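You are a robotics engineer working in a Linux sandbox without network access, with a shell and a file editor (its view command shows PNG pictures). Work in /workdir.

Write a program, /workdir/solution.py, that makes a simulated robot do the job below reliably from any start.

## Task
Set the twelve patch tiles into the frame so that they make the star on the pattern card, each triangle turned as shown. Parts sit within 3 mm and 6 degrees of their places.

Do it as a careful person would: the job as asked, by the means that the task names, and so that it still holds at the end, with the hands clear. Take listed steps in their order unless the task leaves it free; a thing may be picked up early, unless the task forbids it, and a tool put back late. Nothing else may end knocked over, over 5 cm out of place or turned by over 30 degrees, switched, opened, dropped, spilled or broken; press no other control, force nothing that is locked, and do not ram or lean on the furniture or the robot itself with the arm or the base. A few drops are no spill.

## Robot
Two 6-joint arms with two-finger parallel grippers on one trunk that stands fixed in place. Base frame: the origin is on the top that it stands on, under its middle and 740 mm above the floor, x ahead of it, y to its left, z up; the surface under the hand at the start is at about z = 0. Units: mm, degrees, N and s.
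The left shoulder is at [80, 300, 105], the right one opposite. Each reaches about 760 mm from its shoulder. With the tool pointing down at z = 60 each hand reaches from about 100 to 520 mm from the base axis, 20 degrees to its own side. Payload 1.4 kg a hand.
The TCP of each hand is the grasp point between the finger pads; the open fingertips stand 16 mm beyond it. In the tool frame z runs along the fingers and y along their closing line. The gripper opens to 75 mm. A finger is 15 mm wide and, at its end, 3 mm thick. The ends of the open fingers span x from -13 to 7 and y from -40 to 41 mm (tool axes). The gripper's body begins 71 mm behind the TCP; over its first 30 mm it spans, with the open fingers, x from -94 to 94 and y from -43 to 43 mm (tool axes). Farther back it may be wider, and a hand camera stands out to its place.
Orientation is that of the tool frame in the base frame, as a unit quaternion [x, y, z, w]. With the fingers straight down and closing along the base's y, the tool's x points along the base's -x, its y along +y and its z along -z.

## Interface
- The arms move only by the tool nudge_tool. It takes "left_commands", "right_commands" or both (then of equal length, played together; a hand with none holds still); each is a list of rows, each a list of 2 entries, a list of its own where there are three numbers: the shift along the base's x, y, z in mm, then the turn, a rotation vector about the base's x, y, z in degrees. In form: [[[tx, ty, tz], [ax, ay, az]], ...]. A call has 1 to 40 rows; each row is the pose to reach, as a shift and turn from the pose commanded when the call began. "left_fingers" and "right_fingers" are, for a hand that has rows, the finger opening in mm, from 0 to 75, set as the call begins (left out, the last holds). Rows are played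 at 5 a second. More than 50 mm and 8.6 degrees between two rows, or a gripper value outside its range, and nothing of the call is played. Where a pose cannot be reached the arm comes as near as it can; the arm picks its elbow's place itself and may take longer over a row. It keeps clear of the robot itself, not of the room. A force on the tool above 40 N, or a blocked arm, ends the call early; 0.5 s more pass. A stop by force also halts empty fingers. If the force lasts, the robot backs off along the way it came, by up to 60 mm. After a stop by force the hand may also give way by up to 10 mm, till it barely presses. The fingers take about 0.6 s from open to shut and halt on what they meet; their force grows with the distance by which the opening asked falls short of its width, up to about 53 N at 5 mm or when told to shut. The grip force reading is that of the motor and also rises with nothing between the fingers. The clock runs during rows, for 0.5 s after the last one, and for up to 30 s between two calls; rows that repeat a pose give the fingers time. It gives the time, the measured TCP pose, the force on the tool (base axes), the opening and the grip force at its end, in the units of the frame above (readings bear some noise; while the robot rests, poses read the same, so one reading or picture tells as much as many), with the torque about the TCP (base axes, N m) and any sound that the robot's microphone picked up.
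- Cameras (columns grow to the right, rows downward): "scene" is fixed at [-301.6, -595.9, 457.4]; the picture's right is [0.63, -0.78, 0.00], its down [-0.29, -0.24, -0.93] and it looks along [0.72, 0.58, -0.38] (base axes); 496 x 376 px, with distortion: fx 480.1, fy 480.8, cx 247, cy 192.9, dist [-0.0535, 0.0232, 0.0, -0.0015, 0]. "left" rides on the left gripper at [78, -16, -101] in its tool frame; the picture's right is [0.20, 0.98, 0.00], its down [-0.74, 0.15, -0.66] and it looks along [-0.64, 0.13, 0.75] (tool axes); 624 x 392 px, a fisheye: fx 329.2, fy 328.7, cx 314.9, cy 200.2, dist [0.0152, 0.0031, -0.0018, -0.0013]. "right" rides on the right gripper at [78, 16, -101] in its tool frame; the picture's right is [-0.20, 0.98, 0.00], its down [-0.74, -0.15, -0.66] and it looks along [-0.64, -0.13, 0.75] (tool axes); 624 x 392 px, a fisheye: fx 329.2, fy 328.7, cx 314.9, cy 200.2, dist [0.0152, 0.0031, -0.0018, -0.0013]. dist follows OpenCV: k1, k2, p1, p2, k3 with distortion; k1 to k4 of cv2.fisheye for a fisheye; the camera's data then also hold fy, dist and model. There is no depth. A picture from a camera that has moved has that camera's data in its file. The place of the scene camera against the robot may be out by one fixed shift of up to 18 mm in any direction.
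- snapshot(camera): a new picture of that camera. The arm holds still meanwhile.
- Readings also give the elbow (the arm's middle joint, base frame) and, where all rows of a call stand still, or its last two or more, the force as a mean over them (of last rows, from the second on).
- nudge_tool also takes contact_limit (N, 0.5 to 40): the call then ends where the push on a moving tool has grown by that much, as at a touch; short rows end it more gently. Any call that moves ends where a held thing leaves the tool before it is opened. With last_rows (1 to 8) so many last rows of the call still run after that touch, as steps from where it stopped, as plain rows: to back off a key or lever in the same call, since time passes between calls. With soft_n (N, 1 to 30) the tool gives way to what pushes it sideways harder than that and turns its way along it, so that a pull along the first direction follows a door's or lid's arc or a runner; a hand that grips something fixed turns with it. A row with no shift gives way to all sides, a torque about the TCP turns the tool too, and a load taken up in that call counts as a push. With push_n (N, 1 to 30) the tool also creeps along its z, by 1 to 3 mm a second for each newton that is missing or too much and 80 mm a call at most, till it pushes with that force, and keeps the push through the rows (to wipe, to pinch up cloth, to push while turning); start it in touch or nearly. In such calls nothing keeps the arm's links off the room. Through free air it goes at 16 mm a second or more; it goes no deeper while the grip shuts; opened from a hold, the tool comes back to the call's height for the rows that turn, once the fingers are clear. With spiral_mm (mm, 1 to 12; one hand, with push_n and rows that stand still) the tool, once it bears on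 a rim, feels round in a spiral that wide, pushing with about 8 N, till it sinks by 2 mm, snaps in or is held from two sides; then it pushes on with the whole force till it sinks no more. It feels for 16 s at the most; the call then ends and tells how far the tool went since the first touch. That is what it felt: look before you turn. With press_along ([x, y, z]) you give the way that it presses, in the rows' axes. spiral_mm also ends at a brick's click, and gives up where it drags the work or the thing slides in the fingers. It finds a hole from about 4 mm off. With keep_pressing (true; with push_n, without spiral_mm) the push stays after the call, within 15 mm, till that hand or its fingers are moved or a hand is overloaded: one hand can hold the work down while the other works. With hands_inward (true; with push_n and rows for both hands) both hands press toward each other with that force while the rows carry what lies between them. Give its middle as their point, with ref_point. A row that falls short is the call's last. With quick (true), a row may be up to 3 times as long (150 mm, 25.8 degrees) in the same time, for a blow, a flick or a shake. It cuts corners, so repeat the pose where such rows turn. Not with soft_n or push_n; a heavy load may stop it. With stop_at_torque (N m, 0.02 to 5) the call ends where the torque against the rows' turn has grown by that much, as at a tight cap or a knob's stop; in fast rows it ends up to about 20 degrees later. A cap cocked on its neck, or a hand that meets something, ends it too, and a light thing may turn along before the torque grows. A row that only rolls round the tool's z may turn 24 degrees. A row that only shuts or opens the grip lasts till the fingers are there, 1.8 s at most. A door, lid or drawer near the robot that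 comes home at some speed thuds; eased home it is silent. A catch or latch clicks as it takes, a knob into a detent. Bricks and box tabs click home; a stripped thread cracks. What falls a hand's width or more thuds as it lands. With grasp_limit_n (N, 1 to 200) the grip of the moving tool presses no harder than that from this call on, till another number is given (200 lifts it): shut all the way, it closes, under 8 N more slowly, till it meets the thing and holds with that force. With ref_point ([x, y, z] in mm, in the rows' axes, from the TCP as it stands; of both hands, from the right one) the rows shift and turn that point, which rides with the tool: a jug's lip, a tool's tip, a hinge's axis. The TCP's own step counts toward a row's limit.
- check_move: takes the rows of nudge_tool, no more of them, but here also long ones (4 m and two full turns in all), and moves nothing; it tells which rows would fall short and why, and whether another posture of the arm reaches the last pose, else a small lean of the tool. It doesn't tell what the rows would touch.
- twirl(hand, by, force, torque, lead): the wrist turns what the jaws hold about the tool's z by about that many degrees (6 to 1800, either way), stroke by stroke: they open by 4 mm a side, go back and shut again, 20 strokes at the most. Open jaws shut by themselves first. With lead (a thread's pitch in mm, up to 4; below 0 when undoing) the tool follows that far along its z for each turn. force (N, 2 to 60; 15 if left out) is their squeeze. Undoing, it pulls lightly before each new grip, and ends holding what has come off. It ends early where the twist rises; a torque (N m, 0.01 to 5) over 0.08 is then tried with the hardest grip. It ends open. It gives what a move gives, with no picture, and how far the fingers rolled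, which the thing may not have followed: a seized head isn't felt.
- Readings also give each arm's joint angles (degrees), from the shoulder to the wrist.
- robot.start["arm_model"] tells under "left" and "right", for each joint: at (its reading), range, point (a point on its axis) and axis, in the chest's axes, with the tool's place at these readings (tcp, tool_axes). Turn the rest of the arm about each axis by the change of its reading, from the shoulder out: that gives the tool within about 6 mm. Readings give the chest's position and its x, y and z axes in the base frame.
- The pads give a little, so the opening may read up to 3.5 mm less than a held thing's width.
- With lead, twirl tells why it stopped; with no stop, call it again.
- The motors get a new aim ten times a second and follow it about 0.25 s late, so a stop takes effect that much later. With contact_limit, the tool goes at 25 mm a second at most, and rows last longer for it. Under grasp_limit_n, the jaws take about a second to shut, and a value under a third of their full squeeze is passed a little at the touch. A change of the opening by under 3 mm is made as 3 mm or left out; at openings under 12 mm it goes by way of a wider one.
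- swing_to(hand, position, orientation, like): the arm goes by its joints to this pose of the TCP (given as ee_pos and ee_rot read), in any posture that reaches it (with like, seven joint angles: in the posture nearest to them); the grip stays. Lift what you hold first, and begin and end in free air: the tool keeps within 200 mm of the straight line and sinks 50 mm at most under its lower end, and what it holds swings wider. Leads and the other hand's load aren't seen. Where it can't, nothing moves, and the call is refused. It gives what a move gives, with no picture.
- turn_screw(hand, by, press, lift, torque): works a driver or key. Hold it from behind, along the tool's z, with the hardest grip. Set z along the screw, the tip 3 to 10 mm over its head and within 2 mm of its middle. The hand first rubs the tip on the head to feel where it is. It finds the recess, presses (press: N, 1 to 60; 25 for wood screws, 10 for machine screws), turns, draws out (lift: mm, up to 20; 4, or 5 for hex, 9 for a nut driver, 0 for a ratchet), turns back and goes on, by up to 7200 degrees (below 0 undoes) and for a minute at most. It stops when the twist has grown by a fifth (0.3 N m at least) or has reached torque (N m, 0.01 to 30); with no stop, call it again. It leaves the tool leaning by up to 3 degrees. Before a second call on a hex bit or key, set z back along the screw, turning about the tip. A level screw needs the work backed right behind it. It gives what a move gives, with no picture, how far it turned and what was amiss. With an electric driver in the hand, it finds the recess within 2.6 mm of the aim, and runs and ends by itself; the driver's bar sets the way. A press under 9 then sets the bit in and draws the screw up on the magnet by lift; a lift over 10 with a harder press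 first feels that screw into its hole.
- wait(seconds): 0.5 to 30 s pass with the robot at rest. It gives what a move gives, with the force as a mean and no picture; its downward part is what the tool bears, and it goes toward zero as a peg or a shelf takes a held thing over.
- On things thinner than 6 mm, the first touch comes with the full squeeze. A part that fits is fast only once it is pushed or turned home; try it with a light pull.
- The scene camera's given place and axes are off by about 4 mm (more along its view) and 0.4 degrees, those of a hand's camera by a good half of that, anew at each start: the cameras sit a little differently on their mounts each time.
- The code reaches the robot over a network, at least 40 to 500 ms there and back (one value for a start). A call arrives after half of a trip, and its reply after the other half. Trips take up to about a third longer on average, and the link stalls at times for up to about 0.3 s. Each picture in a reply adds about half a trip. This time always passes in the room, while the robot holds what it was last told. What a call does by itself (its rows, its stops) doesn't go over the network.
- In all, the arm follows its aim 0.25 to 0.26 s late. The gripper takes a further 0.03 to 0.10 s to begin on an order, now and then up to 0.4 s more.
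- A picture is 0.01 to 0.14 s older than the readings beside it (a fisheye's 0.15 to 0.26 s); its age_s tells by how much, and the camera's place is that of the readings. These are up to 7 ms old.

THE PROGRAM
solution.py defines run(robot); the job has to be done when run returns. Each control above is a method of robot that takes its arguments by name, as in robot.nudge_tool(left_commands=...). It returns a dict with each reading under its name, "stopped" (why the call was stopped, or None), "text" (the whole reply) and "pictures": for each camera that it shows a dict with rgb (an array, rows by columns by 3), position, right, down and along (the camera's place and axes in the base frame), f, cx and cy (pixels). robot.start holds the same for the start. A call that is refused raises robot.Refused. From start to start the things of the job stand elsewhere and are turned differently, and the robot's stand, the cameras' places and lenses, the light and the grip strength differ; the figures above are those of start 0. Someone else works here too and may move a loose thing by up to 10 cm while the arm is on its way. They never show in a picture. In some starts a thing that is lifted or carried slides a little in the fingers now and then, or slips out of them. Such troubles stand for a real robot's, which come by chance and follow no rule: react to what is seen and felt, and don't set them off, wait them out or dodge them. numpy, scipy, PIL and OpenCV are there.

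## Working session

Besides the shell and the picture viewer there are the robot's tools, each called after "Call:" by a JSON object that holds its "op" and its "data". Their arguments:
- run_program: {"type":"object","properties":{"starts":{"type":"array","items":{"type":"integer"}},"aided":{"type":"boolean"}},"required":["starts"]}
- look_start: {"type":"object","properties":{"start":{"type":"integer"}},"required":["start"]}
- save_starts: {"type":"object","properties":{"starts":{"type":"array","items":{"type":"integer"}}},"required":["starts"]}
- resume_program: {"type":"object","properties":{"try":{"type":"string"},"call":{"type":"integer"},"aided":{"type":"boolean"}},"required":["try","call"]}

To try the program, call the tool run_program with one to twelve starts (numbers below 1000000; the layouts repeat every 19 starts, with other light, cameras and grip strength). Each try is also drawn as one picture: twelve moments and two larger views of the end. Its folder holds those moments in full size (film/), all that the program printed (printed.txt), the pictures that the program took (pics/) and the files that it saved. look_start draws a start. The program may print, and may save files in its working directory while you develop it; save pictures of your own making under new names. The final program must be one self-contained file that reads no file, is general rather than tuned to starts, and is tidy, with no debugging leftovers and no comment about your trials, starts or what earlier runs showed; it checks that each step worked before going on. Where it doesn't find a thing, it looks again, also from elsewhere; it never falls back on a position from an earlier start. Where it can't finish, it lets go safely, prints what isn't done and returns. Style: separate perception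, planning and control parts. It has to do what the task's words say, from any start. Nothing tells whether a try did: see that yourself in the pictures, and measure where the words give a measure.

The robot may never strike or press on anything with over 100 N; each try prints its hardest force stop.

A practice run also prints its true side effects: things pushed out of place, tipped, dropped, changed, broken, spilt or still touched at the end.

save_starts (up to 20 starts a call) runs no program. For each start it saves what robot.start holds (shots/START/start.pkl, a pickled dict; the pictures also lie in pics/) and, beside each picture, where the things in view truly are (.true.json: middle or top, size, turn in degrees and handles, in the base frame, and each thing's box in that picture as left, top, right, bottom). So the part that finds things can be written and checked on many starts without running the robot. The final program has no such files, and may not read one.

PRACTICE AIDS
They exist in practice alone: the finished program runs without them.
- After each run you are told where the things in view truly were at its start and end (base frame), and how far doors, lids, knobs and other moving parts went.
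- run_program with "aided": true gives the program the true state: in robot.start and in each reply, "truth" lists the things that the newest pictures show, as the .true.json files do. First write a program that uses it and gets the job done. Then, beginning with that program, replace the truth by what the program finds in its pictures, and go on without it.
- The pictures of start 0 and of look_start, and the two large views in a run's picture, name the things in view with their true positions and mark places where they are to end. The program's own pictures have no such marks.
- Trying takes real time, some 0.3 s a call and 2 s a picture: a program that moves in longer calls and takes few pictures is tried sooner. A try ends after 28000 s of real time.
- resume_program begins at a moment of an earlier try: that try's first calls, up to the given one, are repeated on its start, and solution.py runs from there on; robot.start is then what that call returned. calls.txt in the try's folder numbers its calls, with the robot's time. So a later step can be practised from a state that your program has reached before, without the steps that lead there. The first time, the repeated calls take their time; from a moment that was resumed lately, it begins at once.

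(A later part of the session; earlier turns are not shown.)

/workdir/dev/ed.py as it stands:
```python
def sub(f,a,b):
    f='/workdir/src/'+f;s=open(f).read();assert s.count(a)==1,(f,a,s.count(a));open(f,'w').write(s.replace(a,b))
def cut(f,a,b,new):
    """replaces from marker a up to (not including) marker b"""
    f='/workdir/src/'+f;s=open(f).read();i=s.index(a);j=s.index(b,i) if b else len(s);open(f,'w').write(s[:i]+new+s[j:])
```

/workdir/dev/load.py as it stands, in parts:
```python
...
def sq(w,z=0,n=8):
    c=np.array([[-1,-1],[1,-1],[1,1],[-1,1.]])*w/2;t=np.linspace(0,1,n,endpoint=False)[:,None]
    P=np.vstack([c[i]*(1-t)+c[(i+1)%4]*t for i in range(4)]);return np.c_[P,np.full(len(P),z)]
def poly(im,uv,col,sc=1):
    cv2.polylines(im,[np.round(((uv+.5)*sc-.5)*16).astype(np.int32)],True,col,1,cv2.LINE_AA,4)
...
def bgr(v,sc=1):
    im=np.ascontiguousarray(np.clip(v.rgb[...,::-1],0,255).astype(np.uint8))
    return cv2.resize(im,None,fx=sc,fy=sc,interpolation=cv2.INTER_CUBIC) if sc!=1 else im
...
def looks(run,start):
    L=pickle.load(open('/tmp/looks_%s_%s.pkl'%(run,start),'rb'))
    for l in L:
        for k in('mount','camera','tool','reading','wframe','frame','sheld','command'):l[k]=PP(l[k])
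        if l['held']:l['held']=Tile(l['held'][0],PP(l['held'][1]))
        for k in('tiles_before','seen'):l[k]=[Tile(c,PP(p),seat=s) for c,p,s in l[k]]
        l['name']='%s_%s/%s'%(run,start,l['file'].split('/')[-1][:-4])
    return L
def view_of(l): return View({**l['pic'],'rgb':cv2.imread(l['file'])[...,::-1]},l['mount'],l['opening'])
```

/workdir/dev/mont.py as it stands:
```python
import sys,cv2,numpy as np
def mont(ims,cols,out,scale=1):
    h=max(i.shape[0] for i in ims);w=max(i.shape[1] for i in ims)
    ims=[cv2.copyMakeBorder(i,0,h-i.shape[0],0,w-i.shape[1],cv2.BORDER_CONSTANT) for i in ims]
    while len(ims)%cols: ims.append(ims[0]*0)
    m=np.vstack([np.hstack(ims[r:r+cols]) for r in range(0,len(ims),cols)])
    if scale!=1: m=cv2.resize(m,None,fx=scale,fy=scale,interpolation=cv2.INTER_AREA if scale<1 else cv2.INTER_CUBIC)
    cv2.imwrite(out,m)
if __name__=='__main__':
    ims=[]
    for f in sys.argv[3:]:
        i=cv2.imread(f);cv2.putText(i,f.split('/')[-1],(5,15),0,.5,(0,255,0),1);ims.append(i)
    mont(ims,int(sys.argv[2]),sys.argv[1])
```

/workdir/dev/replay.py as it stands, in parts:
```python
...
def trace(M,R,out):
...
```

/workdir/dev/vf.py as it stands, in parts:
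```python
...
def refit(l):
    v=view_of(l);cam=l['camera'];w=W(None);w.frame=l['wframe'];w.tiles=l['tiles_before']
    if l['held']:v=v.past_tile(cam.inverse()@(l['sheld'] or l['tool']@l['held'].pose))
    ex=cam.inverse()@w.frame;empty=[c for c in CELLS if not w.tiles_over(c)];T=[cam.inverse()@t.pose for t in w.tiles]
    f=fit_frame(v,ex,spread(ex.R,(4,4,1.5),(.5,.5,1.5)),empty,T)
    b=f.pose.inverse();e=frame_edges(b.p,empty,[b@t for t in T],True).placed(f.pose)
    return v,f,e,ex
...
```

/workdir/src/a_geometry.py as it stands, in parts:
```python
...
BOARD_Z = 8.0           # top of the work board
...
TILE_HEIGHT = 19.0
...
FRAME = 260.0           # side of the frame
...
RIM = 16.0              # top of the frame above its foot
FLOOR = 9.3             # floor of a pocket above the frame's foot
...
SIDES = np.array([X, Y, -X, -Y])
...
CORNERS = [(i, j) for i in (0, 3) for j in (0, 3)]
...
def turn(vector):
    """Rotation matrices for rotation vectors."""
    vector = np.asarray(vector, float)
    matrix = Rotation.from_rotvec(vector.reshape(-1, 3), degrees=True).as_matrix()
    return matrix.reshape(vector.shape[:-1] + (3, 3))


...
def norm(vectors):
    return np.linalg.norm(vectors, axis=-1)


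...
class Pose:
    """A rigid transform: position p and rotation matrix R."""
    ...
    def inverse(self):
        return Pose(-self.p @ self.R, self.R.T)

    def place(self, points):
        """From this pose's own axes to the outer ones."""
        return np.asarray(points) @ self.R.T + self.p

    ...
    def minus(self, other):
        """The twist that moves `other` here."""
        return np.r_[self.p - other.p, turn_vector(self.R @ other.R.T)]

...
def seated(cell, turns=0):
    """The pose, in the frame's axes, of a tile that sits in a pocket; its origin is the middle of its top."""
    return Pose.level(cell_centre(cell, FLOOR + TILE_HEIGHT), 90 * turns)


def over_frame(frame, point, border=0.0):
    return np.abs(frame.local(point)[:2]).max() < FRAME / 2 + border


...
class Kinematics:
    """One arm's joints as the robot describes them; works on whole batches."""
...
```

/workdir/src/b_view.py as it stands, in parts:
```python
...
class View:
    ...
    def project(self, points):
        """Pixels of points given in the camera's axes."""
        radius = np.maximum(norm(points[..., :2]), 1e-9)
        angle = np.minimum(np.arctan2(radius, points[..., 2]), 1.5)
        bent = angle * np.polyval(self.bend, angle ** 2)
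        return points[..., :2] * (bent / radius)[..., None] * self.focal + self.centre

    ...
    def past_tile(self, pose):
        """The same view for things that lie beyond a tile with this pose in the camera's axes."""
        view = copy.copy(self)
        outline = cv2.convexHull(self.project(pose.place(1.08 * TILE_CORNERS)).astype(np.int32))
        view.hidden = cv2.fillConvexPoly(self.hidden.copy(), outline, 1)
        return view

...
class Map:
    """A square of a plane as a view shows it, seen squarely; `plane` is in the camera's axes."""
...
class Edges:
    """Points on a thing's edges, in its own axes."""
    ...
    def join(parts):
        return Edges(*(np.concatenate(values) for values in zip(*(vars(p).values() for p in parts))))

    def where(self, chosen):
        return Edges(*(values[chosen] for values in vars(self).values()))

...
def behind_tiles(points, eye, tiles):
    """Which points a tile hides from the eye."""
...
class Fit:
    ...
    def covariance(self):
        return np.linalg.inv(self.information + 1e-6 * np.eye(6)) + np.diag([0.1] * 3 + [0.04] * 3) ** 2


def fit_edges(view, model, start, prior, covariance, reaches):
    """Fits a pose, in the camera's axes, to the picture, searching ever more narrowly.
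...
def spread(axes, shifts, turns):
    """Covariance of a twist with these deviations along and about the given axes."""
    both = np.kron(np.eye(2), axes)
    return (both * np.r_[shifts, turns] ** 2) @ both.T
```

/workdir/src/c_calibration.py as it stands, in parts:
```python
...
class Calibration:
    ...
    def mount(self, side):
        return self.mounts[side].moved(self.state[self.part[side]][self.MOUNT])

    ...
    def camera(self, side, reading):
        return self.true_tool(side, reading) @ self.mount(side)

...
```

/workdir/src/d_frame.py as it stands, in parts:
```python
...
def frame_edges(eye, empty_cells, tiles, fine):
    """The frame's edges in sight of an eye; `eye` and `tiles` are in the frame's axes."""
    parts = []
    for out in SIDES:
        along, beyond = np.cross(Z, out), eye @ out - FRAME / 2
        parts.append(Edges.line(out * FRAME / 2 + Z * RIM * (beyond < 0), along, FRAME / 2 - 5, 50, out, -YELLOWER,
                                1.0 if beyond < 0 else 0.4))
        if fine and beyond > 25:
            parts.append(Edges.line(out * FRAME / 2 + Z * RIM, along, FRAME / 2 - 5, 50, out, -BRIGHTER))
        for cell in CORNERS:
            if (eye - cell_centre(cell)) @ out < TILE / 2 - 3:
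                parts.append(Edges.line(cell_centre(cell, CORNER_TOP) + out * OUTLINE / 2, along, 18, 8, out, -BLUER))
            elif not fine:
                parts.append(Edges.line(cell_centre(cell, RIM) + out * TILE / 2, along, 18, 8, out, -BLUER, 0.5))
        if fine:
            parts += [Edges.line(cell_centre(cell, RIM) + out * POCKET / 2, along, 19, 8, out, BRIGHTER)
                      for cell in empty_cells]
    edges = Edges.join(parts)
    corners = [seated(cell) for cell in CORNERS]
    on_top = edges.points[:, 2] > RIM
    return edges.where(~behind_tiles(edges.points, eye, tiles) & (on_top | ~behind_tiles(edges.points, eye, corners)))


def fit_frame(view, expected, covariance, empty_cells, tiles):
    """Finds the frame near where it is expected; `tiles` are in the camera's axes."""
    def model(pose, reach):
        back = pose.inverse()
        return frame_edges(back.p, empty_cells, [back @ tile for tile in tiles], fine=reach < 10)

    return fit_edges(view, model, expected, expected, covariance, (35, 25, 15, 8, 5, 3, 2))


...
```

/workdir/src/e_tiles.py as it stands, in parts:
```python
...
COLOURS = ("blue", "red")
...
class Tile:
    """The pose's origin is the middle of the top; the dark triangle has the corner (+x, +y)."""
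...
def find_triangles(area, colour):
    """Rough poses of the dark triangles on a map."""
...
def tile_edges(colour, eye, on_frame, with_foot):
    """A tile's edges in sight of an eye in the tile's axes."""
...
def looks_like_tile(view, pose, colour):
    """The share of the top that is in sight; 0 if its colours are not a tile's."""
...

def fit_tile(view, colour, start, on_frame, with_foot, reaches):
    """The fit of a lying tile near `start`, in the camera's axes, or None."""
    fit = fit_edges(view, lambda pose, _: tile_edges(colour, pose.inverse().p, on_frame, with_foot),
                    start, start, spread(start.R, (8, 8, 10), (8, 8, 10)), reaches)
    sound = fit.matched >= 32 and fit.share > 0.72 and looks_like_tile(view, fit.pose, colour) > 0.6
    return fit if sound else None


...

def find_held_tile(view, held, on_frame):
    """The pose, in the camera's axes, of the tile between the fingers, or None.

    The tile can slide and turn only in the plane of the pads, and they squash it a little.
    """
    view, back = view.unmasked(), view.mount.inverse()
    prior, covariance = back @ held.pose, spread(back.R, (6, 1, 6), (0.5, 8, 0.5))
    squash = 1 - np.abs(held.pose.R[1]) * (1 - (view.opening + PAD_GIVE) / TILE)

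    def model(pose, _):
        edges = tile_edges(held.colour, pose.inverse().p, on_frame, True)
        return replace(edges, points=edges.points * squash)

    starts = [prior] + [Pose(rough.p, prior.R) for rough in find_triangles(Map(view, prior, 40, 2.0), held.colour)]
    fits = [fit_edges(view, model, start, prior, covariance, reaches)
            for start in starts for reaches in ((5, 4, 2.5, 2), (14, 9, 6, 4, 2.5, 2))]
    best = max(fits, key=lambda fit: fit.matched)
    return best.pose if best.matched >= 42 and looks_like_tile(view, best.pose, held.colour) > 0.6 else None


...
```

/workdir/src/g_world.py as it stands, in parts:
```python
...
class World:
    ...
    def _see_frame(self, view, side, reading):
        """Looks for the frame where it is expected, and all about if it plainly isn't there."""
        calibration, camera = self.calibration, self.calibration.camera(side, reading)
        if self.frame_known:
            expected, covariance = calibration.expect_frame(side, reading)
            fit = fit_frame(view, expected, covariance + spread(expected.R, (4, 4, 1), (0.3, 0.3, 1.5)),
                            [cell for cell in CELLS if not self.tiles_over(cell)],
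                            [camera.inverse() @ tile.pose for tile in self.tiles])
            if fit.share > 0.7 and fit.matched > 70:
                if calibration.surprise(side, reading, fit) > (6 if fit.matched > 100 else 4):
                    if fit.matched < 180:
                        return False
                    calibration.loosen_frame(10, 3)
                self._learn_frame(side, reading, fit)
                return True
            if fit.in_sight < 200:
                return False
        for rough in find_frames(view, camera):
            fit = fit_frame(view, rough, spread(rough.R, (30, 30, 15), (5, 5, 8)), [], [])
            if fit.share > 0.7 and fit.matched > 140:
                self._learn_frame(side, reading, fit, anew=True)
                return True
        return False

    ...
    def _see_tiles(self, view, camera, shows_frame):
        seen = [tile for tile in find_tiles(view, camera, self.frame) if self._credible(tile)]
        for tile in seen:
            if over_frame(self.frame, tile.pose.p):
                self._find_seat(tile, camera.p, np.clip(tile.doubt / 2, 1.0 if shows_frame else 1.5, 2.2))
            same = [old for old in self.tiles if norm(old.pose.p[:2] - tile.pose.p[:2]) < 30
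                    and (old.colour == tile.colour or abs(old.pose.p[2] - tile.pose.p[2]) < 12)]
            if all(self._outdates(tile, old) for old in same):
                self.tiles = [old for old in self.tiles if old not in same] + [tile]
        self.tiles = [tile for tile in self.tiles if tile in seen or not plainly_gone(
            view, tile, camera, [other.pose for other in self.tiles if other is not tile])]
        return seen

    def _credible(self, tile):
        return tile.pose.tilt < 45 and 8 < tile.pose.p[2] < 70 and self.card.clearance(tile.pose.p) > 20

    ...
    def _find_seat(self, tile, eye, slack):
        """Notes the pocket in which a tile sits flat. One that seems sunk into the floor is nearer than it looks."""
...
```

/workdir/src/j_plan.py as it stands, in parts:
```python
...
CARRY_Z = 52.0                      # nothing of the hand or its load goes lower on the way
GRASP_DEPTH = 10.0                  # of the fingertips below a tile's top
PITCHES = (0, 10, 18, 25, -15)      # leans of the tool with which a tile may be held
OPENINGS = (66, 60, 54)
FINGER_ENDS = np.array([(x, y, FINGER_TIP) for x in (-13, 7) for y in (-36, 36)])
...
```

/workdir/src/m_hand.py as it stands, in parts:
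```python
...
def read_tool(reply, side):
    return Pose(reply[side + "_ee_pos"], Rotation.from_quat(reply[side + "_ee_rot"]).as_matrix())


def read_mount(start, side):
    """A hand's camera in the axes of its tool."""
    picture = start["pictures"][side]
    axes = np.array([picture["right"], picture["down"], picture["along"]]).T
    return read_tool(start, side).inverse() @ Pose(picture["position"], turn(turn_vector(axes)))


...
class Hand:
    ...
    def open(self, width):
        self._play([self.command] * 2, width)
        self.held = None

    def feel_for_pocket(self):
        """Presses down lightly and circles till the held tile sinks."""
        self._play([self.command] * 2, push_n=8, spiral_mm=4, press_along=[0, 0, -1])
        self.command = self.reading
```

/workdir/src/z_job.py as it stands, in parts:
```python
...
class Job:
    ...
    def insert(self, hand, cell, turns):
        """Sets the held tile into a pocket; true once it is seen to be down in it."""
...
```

View /tmp/m.png

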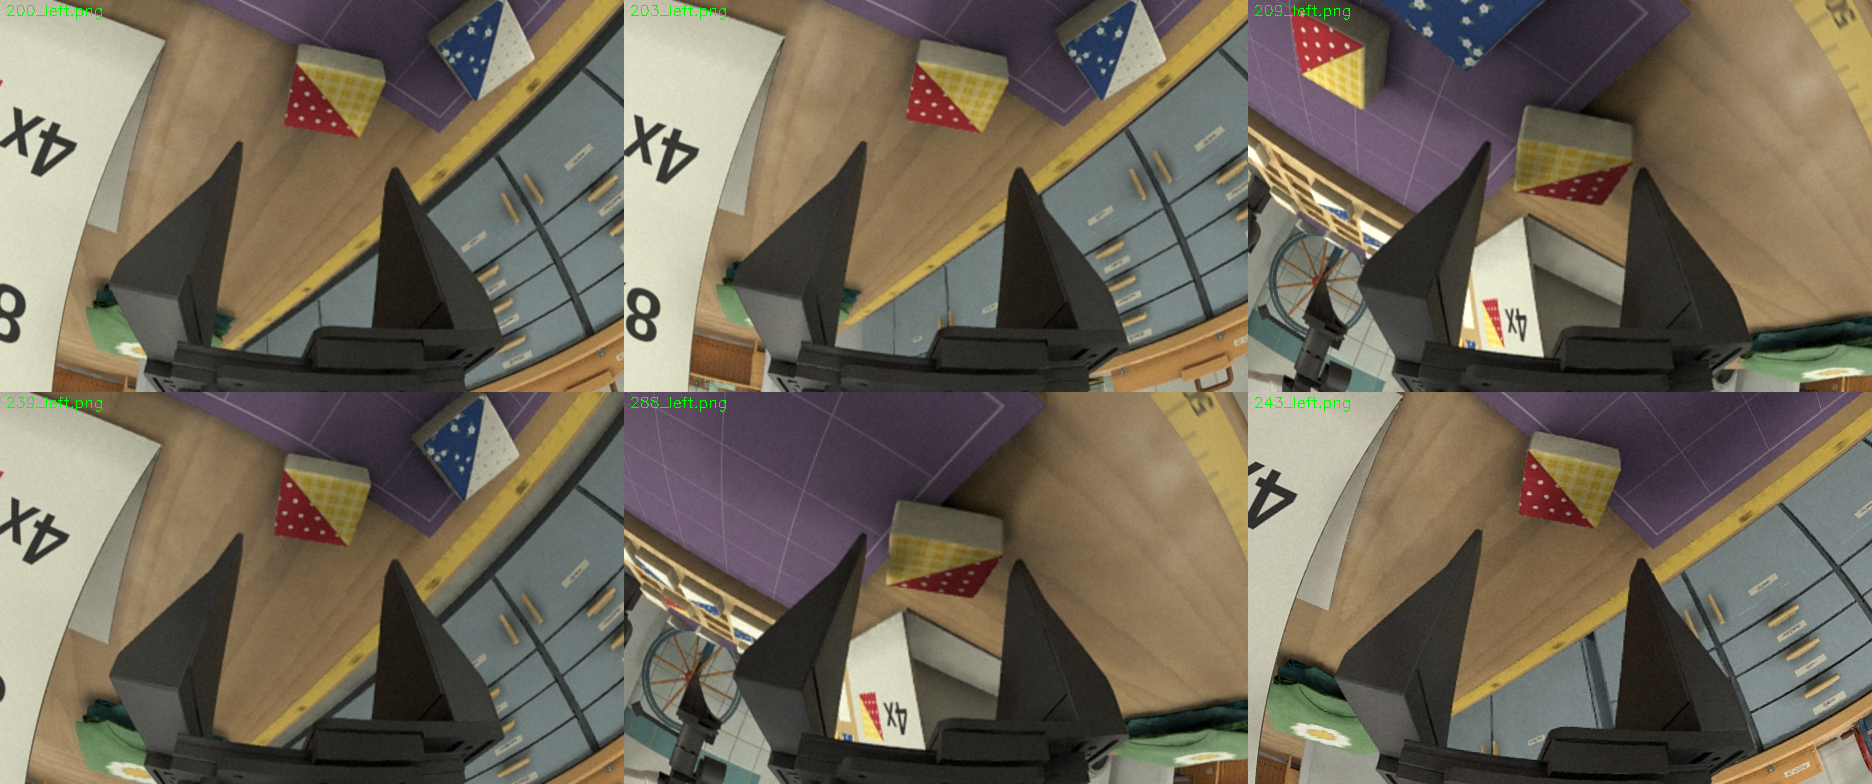

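```bash
cd /workdir; export OMP_NUM_THREADS=1; cat dev/t11.py; python3 - <<'EOF'
import sys;sys.path.insert(0,'dev')
from load import *
for s,ids in ((3,(183,184,185,291,292,293,294,311,312,313,314,315)),(7,(572,573,616,617,618,725,726,727,728,824,825,827))):
  L=pickle.load(open('runs/008_start%d/log.pkl'%s,'rb'));st=L[0][2];mount=read_mount(st,'right');print(Kinematics(st,'right').points[0])
  for i in ids:
    n,k,o=L[i]
    if n=='nudge_tool':
        t=read_tool(o,'right');print(s,i,n,len(k['right_commands']),t.p,'cam',t.place(mount.p),'room %.0f'%norm((t.place(mount.p)-Kinematics(st,'right').points[0])[:2]),o['right_joint angles'],o['stopped'],[l[-160:] for l in o['text'].split('\n') if 'reach' in l or 'short' in l])
    elif n=='check_move':print(s,i,n,o['text'][:400])
EOF
```

```text
from load import *
import json,time
exec(open('../src/z_job.py').read())
PAT={(0, 1): ('blue', 3), (0, 2): ('blue', 0), (1, 0): ('blue', 1), (1, 1): ('red', 1), (1, 2): ('red', 0), (1, 3): ('blue', 2), (2, 0): ('blue', 0), (2, 1): ('red', 2), (2, 2): ('red', 3), (2, 3): ('blue', 3), (3, 1): ('blue', 2), (3, 2): ('blue', 1)}
for s in range(19):
    st=pickle.load(open(f'../shots/{s}/start.pkl','rb'));H=('left','right')
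    T={}
    for f in glob.glob(f'../shots/{s}/pics/*.true.json'):
        d=json.load(open(f));d=d if isinstance(d,list) else d.get('things',d)
        for t in d:T[t['name'],tuple(t['centre'])]=t
    T=list(T.values())
    cal=Calibration({h:Kinematics(st,h) for h in H},{h:read_mount(st,h) for h in H});w=World(cal)
    F=[t for t in T if t['name']=='patch frame'][0]['centre'];cal.set_frame(Pose([F[0],F[1],8]))
    C=([t for t in T if 'pattern card' in t['name']]or[{'centre':[F[0]+275,F[1],0],'yaw':-90}])[0]
    w.card=Card(Pose([C['centre'][0]-22,C['centre'][1]-52,134],turn((C['yaw']+90)*Z)@turn(-65*Y)),PAT)
    w.tiles=[Tile(t['name'].split()[0],Pose.level([*t['centre'][:2],27],t['yaw']+180)) for t in T if 'patch tile' in t['name']]
    pl=Planner(w);out=[];side='right';t0=time.time();worst=99;n=len(w.tiles)
    while (m:=pl.next_move(side)) and len(out)<20:
        side=m.side;seat=w.frame@seated(m.cell,m.turns)
        a,b=lifted(m.tile.pose)@m.grasp,lifted(seat)@m.grasp
        cal.joints[side]=cal.joints_for(side,[a])[0];w.tiles.remove(m.tile);way=pl.way(side,a,b,m.grasp.inverse());worst=min(worst,pl.margins(side,way).min())
        pitch=np.degrees(np.arcsin(-m.grasp.R[2,0]*-1))
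        w.tiles.append(Tile(m.tile.colour,seat,100,(m.cell,m.turns)))
        out.append('%s%d%d:%d%s'%(side[0],*m.cell,round(-pitch),'' if w.is_home(w.tiles[-1]) else '*'))
    print(s,F[:2],n,len(w.open_cells()),' '.join(out),'way margin %.1f'%worst,'%.1fs'%((time.time()-t0)/len(out)))
[  60. -300.   64.]
3 183 nudge_tool 22 [ 179.5 -235.4   89.5] cam [ 206.03 -161.19  190.56] room 201 [7.4, -31.4, 0.0, 135.7, 79.4, 88.1, 99.6] stopped in row 22 (right hand): the arm was blocked (arm near the robot's body); the commanded pose is now the measured one ["right hand out of reach, approached as far as the arm can: row 21 (row 21: the arm would meet the robot's body; short by 4.0 mm and 1.0 degrees)"]
3 184 nudge_tool 4 [ 174.2 -234.6   85.5] cam [ 201.44 -160.49  186.44] room 199 [8.3, -33.4, 0.0, 137.4, 79.2, 88.2, 101.4] None ["right hand out of reach, approached as far as the arm can: row 3 (row 3: the arm would meet the robot's body; short by 9.0 mm and 1.0 degrees)"]
3 185 nudge_tool 3 [ 174.1 -234.6   85.5] cam [ 201.34 -160.49  186.44] room 199 [8.3, -33.4, 0.0, 137.4, 79.2, 88.2, 101.4] None ["right hand out of reach, approached as far as the arm can: row 2 (row 2: the arm would meet the robot's body; short by 10.0 mm and 1.0 degrees)"]
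3 291 nudge_tool 40 [ 167.4 -250.5   91.2] cam [ 155.25 -322.6   196.46] room 98 [53.5, -33.2, 0.0, 137.0, 75.0, 98.2, -49.4] None []
3 292 nudge_tool 16 [ 171.3 -251.3   88.3] cam [ 194.73 -311.45  199.01] room 135 [59.6, -39.3, 0.0, 141.0, 77.0, 100.4, -74.1] None ["right hand out of reach, approached as far as the arm can: row 7 (row 7: the arm would meet the robot's body; short by 1.0 mm and 3.0 degrees)"]
3 293 nudge_tool 11 [ 171.3 -251.4   88.2] cam [ 194.73 -311.55  198.91] room 135 [59.6, -39.3, 0.0, 141.0, 77.0, 100.4, -74.1] None ["right hand out of reach, approached as far as the arm can: row 2 (row 2: the arm would meet the robot's body; short by 1.0 mm and 5.0 degrees)"]
3 294 nudge_tool 11 [ 171.2 -251.4   88.1] cam [ 194.63 -311.55  198.81] room 135 [59.6, -39.3, 0.0, 141.0, 77.0, 100.4, -74.1] None ["right hand out of reach, approached as far as the arm can: row 2 (row 2: the arm would meet the robot's body; short by 1.0 mm and 5.0 degrees)"]
3 311 nudge_tool 12 [ 172.7 -236.1   87. ] cam [ 130.61 -218.45  206.76] room 108 [14.4, -7.0, 0.0, 125.4, 77.8, 82.9, 18.1] None []
3 312 check_move every row is in reach
3 314 nudge_tool 7 [ 171.  -241.5   43.3] cam [ 129.52 -223.57  163.23] room 103 [13.3, -3.6, 0.0, 133.2, 67.2, 83.5, 16.8] None []
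[  59.9 -300.1   64.1]
7 572 nudge_tool 37 [ 179.9 -253.3   77.7] cam [ 159.42 -359.03  147.  ] room 116 [14.7, -34.4, 0.0, 138.2, 71.8, 71.0, -71.2] None []
7 573 check_move right hand would fall short: row 1 (row 1: the arm would meet the robot's body; short by 36.0 mm and 0.0 degrees; no clear posture reaches the last pose from here; it does with the tool turned by [-15.0, 1.0, 0.0] degrees about the base axes)
7 616 nudge_tool 40 [ 180.1 -252.1   77. ] cam [ 159.42 -366.25  131.25] room 119 [4.8, -34.6, 0.0, 139.2, 73.6, 62.7, -81.6] None []
7 617 nudge_tool 1 [ 180.1 -252.2   77. ] cam [ 159.41 -366.5   130.94] room 120 [4.7, -34.6, 0.0, 139.2, 73.6, 62.7, -81.5] None []
7 618 check_move right hand would fall short: row 1 (row 1: the arm would meet the robot's body; short by 43.0 mm and 0.0 degrees; no clear posture reaches the last pose from here; it does with the tool turned by [-15.0, 1.0, 0.0] degrees about the base axes)
7 725 nudge_tool 16 [ 182.3 -253.7   77.3] cam [ 162.29 -348.68  160.85] room 113 [24.2, -31.7, 0.0, 137.1, 70.6, 79.5, -62.5] None []
7 726 check_move every row is in reach
7 728 nudge_tool 7 [ 179.9 -247.3   33. ] cam [ 162.25 -339.15  120.48] room 110 [28.6, -27.7, 0.0, 145.5, 59.6, 81.0, -58.5] None []
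7 824 nudge_tool 18 [ 178.5 -250.5   79.5] cam [ 159.47 -341.68  167.4 ] room 108 [28.4, -30.4, 0.0, 136.0, 71.4, 81.6, -58.4] None []
7 825 check_move every row is in reach
7 827 nudge_tool 7 [ 177.6 -249.9   32.6] cam [ 158.35 -341.57  119.93] room 107 [28.2, -28.8, 0.0, 146.1, 59.8, 81.1, -58.2] None []
```

```bash
cd /workdir; cat dev/ed.py; rm src/k_insert.py; PYTHONPATH=dev python3 - <<'EOF'
from ed import *
sub('j_plan.py','''GRASP_DEPTH = 10.0                  # of the fingertips below a tile's top
PITCHES = (0, 10, 18, 25, -15)      # leans of the tool with which a tile may be held
''','''HOVER = RIM - FLOOR + 5.0           # a tile is lined up so far above its seat, clear of the rim
GRASP_DEPTH = 10.0                  # of the fingertips below a tile's top
PITCHES = (0, 10, 18, 25, -15, -25)     # leans of the tool with which a tile may be held
''')
cut('m_hand.py','''
    def feel_for_pocket''',None,'\n\n')
# frame
sub('d_frame.py','''    edges = Edges.join(parts)
    corners = [seated(cell) for cell in CORNERS]
    on_top = edges.points[:, 2] > RIM
    return edges.where(~behind_tiles(edges.points, eye, tiles) & (on_top | ~behind_tiles(edges.points, eye, corners)))
''','''    edges = Edges.join(parts)
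    raised = np.maximum(edges.points[:, 2:] - RIM, 0)
    backdrop = edges.points + (edges.points - eye) * raised / (eye[2] - edges.points[:, 2:])
    clear = np.where(raised[:, 0] > 0, np.abs(backdrop[:, :2]).max(1) < FRAME / 2 - 1,
                     ~behind_tiles(backdrop, eye, [seated(cell) for cell in CORNERS]))
    return edges.where(clear & ~behind_tiles(backdrop, eye, tiles))
''')
sub('d_frame.py','''    return fit_edges(view, model, expected, expected, covariance, (35, 25, 15, 8, 5, 3, 2))
''','''    fits = [fit_edges(view, model, expected, expected, covariance, reaches)
            for reaches in ((9, 7, 5, 3, 2), (35, 25, 15, 8, 5, 3, 2))]
    return max(fits, key=lambda fit: fit.matched)
''')
sub('g_world.py','fit.share > 0.7 and fit.matched > 70:','fit.share > 0.7 and fit.matched > 40:')
EOF
sed -n 1,200p src/f_card.py
```

```text
def sub(f,a,b):
    f='/workdir/src/'+f;s=open(f).read();assert s.count(a)==1,(f,a,s.count(a));open(f,'w').write(s.replace(a,b))
def cut(f,a,b,new):
    """replaces from marker a up to (not including) marker b"""
    f='/workdir/src/'+f;s=open(f).read();i=s.index(a);j=s.index(b,i) if b else len(s);open(f,'w').write(s[:i]+new+s[j:])
# =============================================================================
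# Perception: the pattern card
# =============================================================================

CARD_LEAN = 25.0        # it leans back by about this much


@dataclass
class Card:
    """The pose is that of the printed block: x up the card, y to its left, z out of its face."""
    pose: Pose
    pattern: dict       # for each cell, the tile's colour and its quarter turns

    @property
    def complete(self):
        return len(self.pattern) == len(CELLS)

    def clearance(self, points):
        """How far points are before the card; it is taken as a wall with sloping flanks."""
        local = self.pose.local(points)
        return local[..., 2] + np.maximum(0, np.maximum(local[..., 1] - 300, -170 - local[..., 1]))


def patch_pose(cell, turns):
    return Pose.level(cell_centre(cell), 90 * turns)


def lay_grid(spots):
    """For each cell the index of the spot that lies in it, for the grid that takes in most spots."""
    grid = np.array([np.r_[cell_centre(cell)[:2], 1] for cell in CELLS])
    best = {}
    for spot, anchor in itertools.product(spots, grid):
        places = grid[:, :2] + spot - anchor[:2]
        for _ in range(3):
            apart = norm(places[:, None] - spots)
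            hit = apart.min(1) < 18
            if hit.sum() < 6:
                break
            places = grid @ np.linalg.lstsq(grid[hit], spots[apart.argmin(1)[hit]], rcond=None)[0]
        if hit.sum() > max(len(best), 5):
            best = {cell: index for cell, index, ok in zip(CELLS, apart.argmin(1), hit) if ok}
    return best


def patch_edges(colour):
    legs = [dark_edge(colour, out * TILE / 2, -out, 16, 8) for out in (X, Y)]
    return Edges.join(legs + [dark_edge(colour, 0 * Z, unit(X + Y), 24, 12)])


def read_block(view, plane):
    """The card near a plane, all in the camera's axes, with as many cells as can be read; or None."""
    area = Map(view, plane, 400, 2.5)
    patches = [(colour, plane.inverse() @ pose) for colour in COLOURS for pose in find_triangles(area, colour)]
    found = lay_grid(np.array([pose.p[:2] for _, pose in patches]))
    if not found:
        return None
    middle = np.mean([patches[i][1].p - cell_centre(cell) for cell, i in found.items()], 0)
    edges = Edges.join([patch_edges(patches[i][0]).placed(patch_pose(cell, round(patches[i][1].yaw / 90)))
                        for cell, i in found.items()])
    rough = plane @ Pose(middle)
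    fit = fit_edges(view, lambda *_: edges, rough, rough, spread(rough.R, (40, 40, 60), (10, 6, 8)),
                    (14, 9, 6, 4, 2.5, 2))
    pattern = {}
    for cell in CELLS:
        kinds = [(colour, turns) for colour in COLOURS for turns in range(4)
                 if looks_like_tile(view, fit.pose @ patch_pose(cell, turns), colour) > 0.7]
        if len(kinds) == 1:
            pattern[cell] = kinds[0]
    return Card(fit.pose, pattern) if fit.share > 0.7 else None


def read_card(view, camera, expected):
    """The best reading of a card that stands near the expected point, in the base's axes, or None."""
    best = None
    for further in (0, 60, -60, 140):
        plane = Pose(expected + further * X, turn((CARD_LEAN - 90) * Y))
        card = read_block(view, camera.inverse() @ plane)
        if card and (best is None or len(card.pattern) > len(best.pattern)):
            best = Card(camera @ card.pose, card.pattern)
            if best.complete:
                break
    return best
```

```bash
cd /workdir; PYTHONPATH=dev python3 - <<'EOF'
from ed import *
cut('e_tiles.py','def fit_tile(','def find_held_tile(','''def fit_tile(view, colour, start, on_frame):
    """The fit of a lying tile near `start`, in the camera's axes, or None; off the frame its foot shows too."""
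    def fit_from(pose, with_foot, reaches):
        fit = fit_edges(view, lambda pose, _: tile_edges(colour, pose.inverse().p, on_frame, with_foot),
                        pose, pose, spread(pose.R, (8, 8, 10), (8, 8, 10)), reaches)
        sound = fit.matched >= 32 and fit.share > 0.72 and looks_like_tile(view, fit.pose, colour) > 0.6
        return fit if sound else None

    top = fit_from(start, False, (9, 6, 4, 2.5, 2))
    return (top and not on_frame and fit_from(top.pose, True, (4, 2.5, 2))) or top


def find_tiles(view, camera, frame, known):
    """The tiles that lie in sight, in the base's axes; where a level one doesn't fit, leaning ones are tried."""
    ahead = camera.p + 150 * camera.R[:, 2]
    area = Map(view, camera.inverse() @ Pose([ahead[0], ahead[1], BOARD_Z + TILE_HEIGHT + 5]), 300, 2.5)
    found = []
    for colour in COLOURS:
        def fits_near(poses):
            fits = [fit_tile(view, colour, pose, over_frame(frame, camera.place(pose.p))) for pose in poses]
            return [(colour, fit) for fit in fits if fit and norm(fit.pose.p) < 380]

        found += fits_near(camera.inverse() @ tile.pose for tile in known if tile.colour == colour and not tile.seat)
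        for rough in find_triangles(area, colour):
            found += fits_near([rough]) or fits_near(rough @ Pose(R=turn(18 * axis)) for axis in SIDES)
    tiles = []
    for colour, fit in sorted(found, key=lambda both: -both[1].matched):
        pose = camera @ fit.pose
        if all(norm(pose.p - tile.pose.p) > 25 for tile in tiles):
            tiles.append(Tile(colour, pose, min(np.sqrt(np.trace(fit.covariance[:3, :3])), 10.0)))
    return tiles


''')
sub('g_world.py','''        seen = [tile for tile in find_tiles(view, camera, self.frame) if self._credible(tile)]
        for tile in seen:
            if over_frame(self.frame, tile.pose.p):
                self._find_seat(tile, camera.p, np.clip(tile.doubt / 2, 1.0 if shows_frame else 1.5, 2.2))
''','''        seen = [tile for tile in find_tiles(view, camera, self.frame, self.tiles) if self._credible(tile)]
        for tile in seen:
            if over_frame(self.frame, tile.pose.p):
                tile.doubt = tile.doubt if shows_frame else np.hypot(tile.doubt, 3.0)
                self._find_seat(tile, camera.p, np.clip(tile.doubt / 2, 1.0, 2.2))
''')
EOF
cat > dev/t25.py <<'EOF'
"""old against new perception on recorded looks"""
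import sys,time;sys.path.insert(0,'/workdir/dev')
from load import *
from vf import refit
r,s=sys.argv[1:3];step=int(sys.argv[3]);n=0;T=0;fo=fn=0;to=tn=0
for l in looks(r,s)[2::step]:
    v,f,e,ex=refit(l);ok=f.share>.7 and f.matched>40;fo+=l['frame'] is not None;fn+=ok
    d=f.pose.minus(ex)
    if (l['frame'] is not None)!=ok or (ok and l['frame'] is not None and norm(d[:3])>1.5):print(l['name'],'frame was',l['frame'] is not None,f.matched,f.in_sight,d)
    t0=time.time();tiles=find_tiles(v,l['camera'],l['wframe'],l['tiles_before']);T+=time.time()-t0;n+=1;to+=len(l['seen']);tn+=len(tiles)
    for t in tiles:
        m=[o for o in l['seen'] if norm(o.pose.p-t.pose.p)<20]
        k=[o for o in l['tiles_before'] if norm(o.pose.p-t.pose.p)<20]
        if not m and (not k or norm(k[0].pose.p-t.pose.p)>6 or abs(k[0].pose.tilt-t.pose.tilt)>5):print('    new',l['name'],t.colour,t.pose.p,'tilt %.1f doubt %.1f'%(t.pose.tilt,t.doubt),'known',k and (k[0].pose.p,round(k[0].pose.tilt,1)))
        elif m and not m[0].seat and norm(m[0].pose.p-t.pose.p)>3:print('    differs',l['name'],t.colour,t.pose.p,'tilt %.1f doubt %.1f'%(t.pose.tilt,t.doubt),m[0].pose.p,'%.1f'%m[0].pose.tilt)
print('looks',n,'frames',fo,fn,'tiles',to,tn,'time %.2f'%(T/n))
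EOF
export OMP_NUM_THREADS=1 OPENBLAS_NUM_THREADS=1; (python3 dev/t25.py 8 6 2 > /tmp/a6.txt 2>&1 & python3 dev/t25.py 8 7 3 > /tmp/a7.txt 2>&1; wait); cut -c1-170 /tmp/a6.txt /tmp/a7.txt
```

```text
    new 8_6/010_left red [458.71 299.18  24.41] tilt 13.3 doubt 2.2 known []
8_6/016_left frame was False 71 74 [ 2.89  0.99  1.11  0.04  0.16 -0.26]
    new 8_6/016_left blue [372.68 348.69  30.51] tilt 15.8 doubt 9.2 known (array([382.06, 351.21,  26.26]), np.float64(0.6))
8_6/033_right frame was False 100 100 [-3.27 -2.91  0.76  0.54 -0.08 -0.45]
8_6/043_right frame was False 100 100 [-4.19 -2.08  1.6   0.51 -0.2  -0.29]
    new 8_6/048_right blue [540.38 -91.83  35.82] tilt 20.3 doubt 8.6 known []
    new 8_6/048_right blue [541.28 -15.75  33.61] tilt 17.8 doubt 10.0 known []
    differs 8_6/066_left blue [289.32 212.32  27.92] tilt 0.7 doubt 10.0 [288.01 211.73  31.47] 0.5
8_6/072_left frame was False 60 61 [-0.59  0.76  0.64 -0.08 -0.16  0.15]
    differs 8_6/152_left blue [378.32 189.82  25.68] tilt 2.6 doubt 2.5 [375.54 184.63  29.32] 2.1
    differs 8_6/156_left blue [377.85 189.16  26.41] tilt 2.2 doubt 2.5 [375.45 184.72  29.67] 2.1
    new 8_6/368_right blue [ 538.29 -100.35   37.51] tilt 22.7 doubt 3.4 known []
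    new 8_6/381_right blue [ 538.69 -100.94   36.16] tilt 23.7 doubt 3.5 known []
8_6/391_right frame was False 61 61 [-1.41  0.07 -0.66 -0.26 -0.27 -0.19]
    new 8_6/403_right blue [542.09  11.28  33.2 ] tilt 15.1 doubt 10.0 known []
    new 8_6/448_right blue [322.54  75.58  28.18] tilt 10.8 doubt 10.0 known (array([323.24,  70.89,  36.3 ]), np.float64(1.1))
8_6/552_right frame was False 61 61 [-0.09  0.26 -0.06 -0.16 -0.01  0.01]
8_6/556_right frame was False 61 63 [-0.34  0.51  0.15 -0.11 -0.02  0.27]
    new 8_6/564_right blue [390.27 -44.67  30.27] tilt 1.1 doubt 10.0 known (array([384.3 , -48.19,  36.24]), np.float64(0.2))
    new 8_6/568_right blue [324.    78.19  28.02] tilt 9.5 doubt 8.8 known (array([323.32,  71.83,  36.24]), np.float64(0.5))
    new 8_6/572_right blue [390.16 -44.44  30.58] tilt 1.2 doubt 9.8 known (array([384.53, -48.23,  36.24]), np.float64(0.2))
8_6/608_right frame was False 232 238 [-0.53 -2.46  0.35  0.27 -0.17  0.02]
8_6/628_right frame was False 53 53 [ 0.82  0.86 -0.19 -0.17  0.08  0.19]
    new 8_6/628_right blue [326.81  81.13  27.55] tilt 7.9 doubt 10.0 known (array([323.13,  71.91,  36.22]), np.float64(0.6))
8_6/632_right frame was False 54 54 [ 0.32  0.66  0.08 -0.21  0.05  0.18]
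8_6/636_right frame was False 55 55 [ 0.26  1.39  0.96 -0.25 -0.11  0.25]
    new 8_6/636_right blue [330.25  83.    25.41] tilt 7.3 doubt 10.0 known (array([323.13,  71.91,  36.22]), np.float64(0.6))
    new 8_6/655_right blue [557.8  -93.83  29.29] tilt 36.1 doubt 4.9 known []
    new 8_6/698_right blue [538.43 -74.51  37.28] tilt 33.3 doubt 10.0 known []
8_6/703_right frame was False 61 61 [-1.78 -0.16 -0.87 -0.31 -0.28 -0.21]
8_6/729_right frame was False 64 64 [-1.28 -0.03 -0.29 -0.16 -0.39  0.07]
8_6/734_right frame was True 108 108 [-1.59 -0.69 -1.55  0.2  -0.08 -0.21]
8_6/748_right frame was False 63 66 [ 0.19 -1.47  0.84  0.08  0.08  0.35]
8_6/760_right frame was True 154 154 [-1.02 -0.45 -1.01  0.24 -0.02 -0.14]
8_6/765_right frame was False 64 64 [-2.14  0.79 -0.14 -0.32 -0.4  -0.15]
8_6/795_right frame was False 59 59 [-1.54  2.36  1.81 -0.3  -0.47  0.05]
8_6/800_right frame was True 137 137 [-1.56 -0.33 -1.66  0.1  -0.03 -0.08]
8_6/831_right frame was False 63 64 [-0.23 -1.13  0.13  0.19 -0.12 -0.05]
8_6/851_right frame was False 79 104 [ 0.85  1.63  1.   -0.33  0.09 -0.03]
looks 160 frames 122 140 tiles 485 520 time 0.41
8_7/042_right frame was False 102 104 [-2.25 -2.75  0.02  0.51 -0.28  0.05]
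    new 8_7/163_left blue [ 597.35 -124.25   31.13] tilt 14.5 doubt 10.0 known []
8_7/194_left frame was False 54 63 [ 0.48  0.1  -0.53  0.25 -0.17  0.13]
    differs 8_7/308_left blue [353.29 161.52  25.52] tilt 2.3 doubt 2.8 [345.64 149.85  33.4 ] 3.8
    differs 8_7/315_left blue [352.9  160.93  25.9 ] tilt 2.8 doubt 3.1 [346.19 149.96  33.34] 3.0
8_7/332_left frame was False 68 68 [ 2.92 -2.66 -1.35 -0.03 -0.01 -0.13]
    differs 8_7/341_left blue [354.21 161.74  25.  ] tilt 2.4 doubt 3.0 [346.31 151.23  31.27] 2.9
    differs 8_7/347_left blue [354.61 162.48  24.56] tilt 2.6 doubt 3.5 [346.66 151.45  31.06] 2.5
8_7/506_left frame was False 61 63 [-0.34  0.31  0.09  0.15  0.22  0.04]
    new 8_7/527_left blue [210.58  13.13  37.29] tilt 1.8 doubt 0.6 known (array([214.92,   8.78,  25.2 ]), np.float64(1.5))
    new 8_7/554_right blue [565.07   0.54  33.67] tilt 13.4 doubt 10.0 known []
    new 8_7/603_right blue [564.71  -9.63  32.28] tilt 13.1 doubt 10.0 known []
    new 8_7/609_right blue [561.04 -11.86  35.84] tilt 13.1 doubt 8.8 known []
    new 8_7/615_right blue [565.94  -9.48  32.31] tilt 14.4 doubt 10.0 known []
8_7/636_right frame was False 62 64 [ 0.97  0.83  0.82 -0.19  0.16  0.07]
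8_7/654_right frame was False 59 62 [ 0.98  0.48  0.84 -0.13  0.03 -0.12]
8_7/660_right frame was False 58 59 [ 1.16  0.89  0.54 -0.09  0.16  0.03]
8_7/683_right frame was False 60 64 [ 1.42  0.98  0.81 -0.16  0.21  0.09]
    new 8_7/683_right blue [204.76  15.13  29.09] tilt 12.9 doubt 10.0 known (array([210.23,  12.53,  36.41]), np.float64(0.6))
    new 8_7/683_right blue [569.41   1.6   32.73] tilt 16.1 doubt 10.0 known []
    new 8_7/689_right blue [207.02  13.12  29.01] tilt 13.0 doubt 9.0 known (array([209.87,  12.73,  36.41]), np.float64(0.6))
8_7/695_right frame was False 58 59 [ 0.6   0.39  0.36 -0.04  0.23 -0.13]
    new 8_7/695_right blue [207.42  12.52  29.59] tilt 13.6 doubt 8.9 known (array([210.14,  12.55,  36.41]), np.float64(0.6))
    new 8_7/695_right blue [570.39   0.62  33.73] tilt 16.7 doubt 4.8 known []
8_7/816_right frame was False 65 67 [-0.73 -0.58  0.2  -0.04  0.14  0.01]
    new 8_7/824_right blue [390.16 -38.07  27.24] tilt 1.1 doubt 1.2 known (array([391.51, -44.11,  36.31]), np.float64(1.1))
    new 8_7/824_right blue [575.48  -3.13  29.49] tilt 17.5 doubt 10.0 known []
    new 8_7/830_right blue [578.11  -2.18  27.16] tilt 16.8 doubt 10.0 known []
8_7/934_right frame was False 59 61 [ 0.87 -0.89 -0.59  0.14  0.06  0.01]
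    new 8_7/934_right blue [562.14  17.6   30.57] tilt 16.4 doubt 10.0 known []
8_7/961_left frame was False 59 61 [ 0.45  0.86 -0.6   0.28  0.02 -0.  ]
8_7/967_left frame was False 57 60 [-0.93  0.37  0.29  0.26 -0.03 -0.1 ]
looks 126 frames 103 116 tiles 368 423 time 0.41
```

```bash
cd /workdir; ls src; export OMP_NUM_THREADS=1; cat > dev/vt.py <<'EOF'
"""vt.py RUN/START/PIC ... : draws the tiles found now"""
import sys;sys.path.insert(0,'/workdir/dev')
from load import *
ims=[];C={}
for a in sys.argv[1:]:
    r,s,n=a.split('/');L=C.get((r,s)) or looks(r,s);C[r,s]=L
    l=[l for l in L if int(l['name'].split('/')[1].split('_')[0])==int(n)][0]
    v=view_of(l);cam=l['camera']
    if l['held']:v=v.past_tile(cam.inverse()@(l['sheld'] or l['tool']@l['held'].pose))
    im=bgr(v,1.5)
    for t in find_tiles(v,cam,l['wframe'],l['tiles_before']):
        p=cam.inverse()@t.pose;poly(im,v.project(p.place(sq(44.5))),(0,255,0),1.5);u=v.project(p.p)*1.5
        cv2.putText(im,'%.0f/%.0f/%.1f'%(t.pose.p[2],t.pose.tilt,t.doubt),(int(u[0])-30,int(u[1])),0,.45,(255,0,255),1)
        print(a,t.colour,t.pose.p,'tilt %.1f doubt %.1f'%(t.pose.tilt,t.doubt))
    cv2.putText(im,a,(5,20),0,.6,(0,255,0),2);ims.append(im)
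mont(ims,2,'/tmp/m.png')
EOF
awk '$1>=474 && $1<=488' /tmp/trace_8_7.txt | cut -c1-150; python3 dev/vt.py 8/7/824 8/7/527 8/6/628 8/7/683
```

```text
a_geometry.py
b_view.py
c_calibration.py
d_frame.py
e_tiles.py
f_card.py
g_world.py
j_plan.py
m_hand.py
z_job.py
 475     look l 525_left [211.1 -46.2  75.5] frame True 253/253 s2.0 seen 2 known 11 open 8 held[-1.9 -0.   6.6] rel[-0.4 -1.2 32.5 -0.   0.4  0.2] F 
 477     look l 527_left [211.  -44.5  55.3] frame True 214/217 s1.6 seen 2 known 11 open 8 held[-1.8 -0.1  6.4] rel[-0.5  0.4 12.5 -0.6  0.2 -0.3] F 
 479     look l 529_left [210.1 -46.7  49.6] frame True 200/214 s1.8 seen 2 known 11 open 8 held[-1.8 -0.1  6.4] rel[-1.6 -2.   6.9 -1.2  0.4 -0.4] F 
 479   insert False
 479   put_back
 484     look l 534_left [224.1 187.6  72.9] frame False 62/65 seen 2 known 12 open 8  F [-0.3  0.9 -1.7]
 484 MOVE right blue [215.    9.1  25.2] yaw 2 tilt 1.5 None -> (3, 2) 1 pitch 10
 488     look r 538_right [210.2   7.2  76.6] frame True 345/365 s1.8 seen 4 known 12 open 7  F [-1.  -2.8  1. ]
 488   pick False
 488 MOVE right blue [ 440.4 -294.1   26.8] yaw 113 tilt 0.4 None -> (3, 1) 2 pitch 10
8/7/824 blue [224.88 186.79  25.88] tilt 0.6 doubt 3.8
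8/7/824 red [270.5   14.28  36.27] tilt 0.2 doubt 1.6
8/7/824 red [330.03  15.8   35.27] tilt 1.0 doubt 0.9
8/7/824 blue [270.22  74.21  36.55] tilt 0.7 doubt 3.4
8/7/824 blue [390.16 -38.07  27.24] tilt 1.1 doubt 1.2
8/7/824 blue [575.48  -3.13  29.49] tilt 17.5 doubt 10.0
8/7/527 red [330.82  14.49  36.14] tilt 0.1 doubt 0.9
8/7/527 red [270.64  13.76  36.25] tilt 0.5 doubt 0.6
8/7/527 blue [210.58  13.13  37.29] tilt 1.8 doubt 0.6
8/6/628 red [323.06  12.62  37.34] tilt 0.2 doubt 1.8
8/6/628 red [323.55 -47.44  37.29] tilt 0.2 doubt 1.0
8/6/628 blue [384.37  14.13  36.94] tilt 0.3 doubt 3.5
8/6/628 blue [395.92 -42.48  29.19] tilt 2.3 doubt 2.8
8/6/628 blue [326.81  81.13  27.55] tilt 7.9 doubt 10.0
8/7/683 blue [222.73 186.83  27.03] tilt 0.6 doubt 4.1
8/7/683 red [268.68  15.2   36.79] tilt 0.4 doubt 2.0
8/7/683 red [328.86  16.53  36.17] tilt 0.6 doubt 1.1
8/7/683 blue [327.9   75.72  36.6 ] tilt 0.7 doubt 2.0
8/7/683 blue [267.87  75.6   36.87] tilt 0.5 doubt 4.2
8/7/683 blue [204.76  15.13  29.09] tilt 12.9 doubt 10.0
8/7/683 blue [569.41   1.6   32.73] tilt 16.1 doubt 10.0
```

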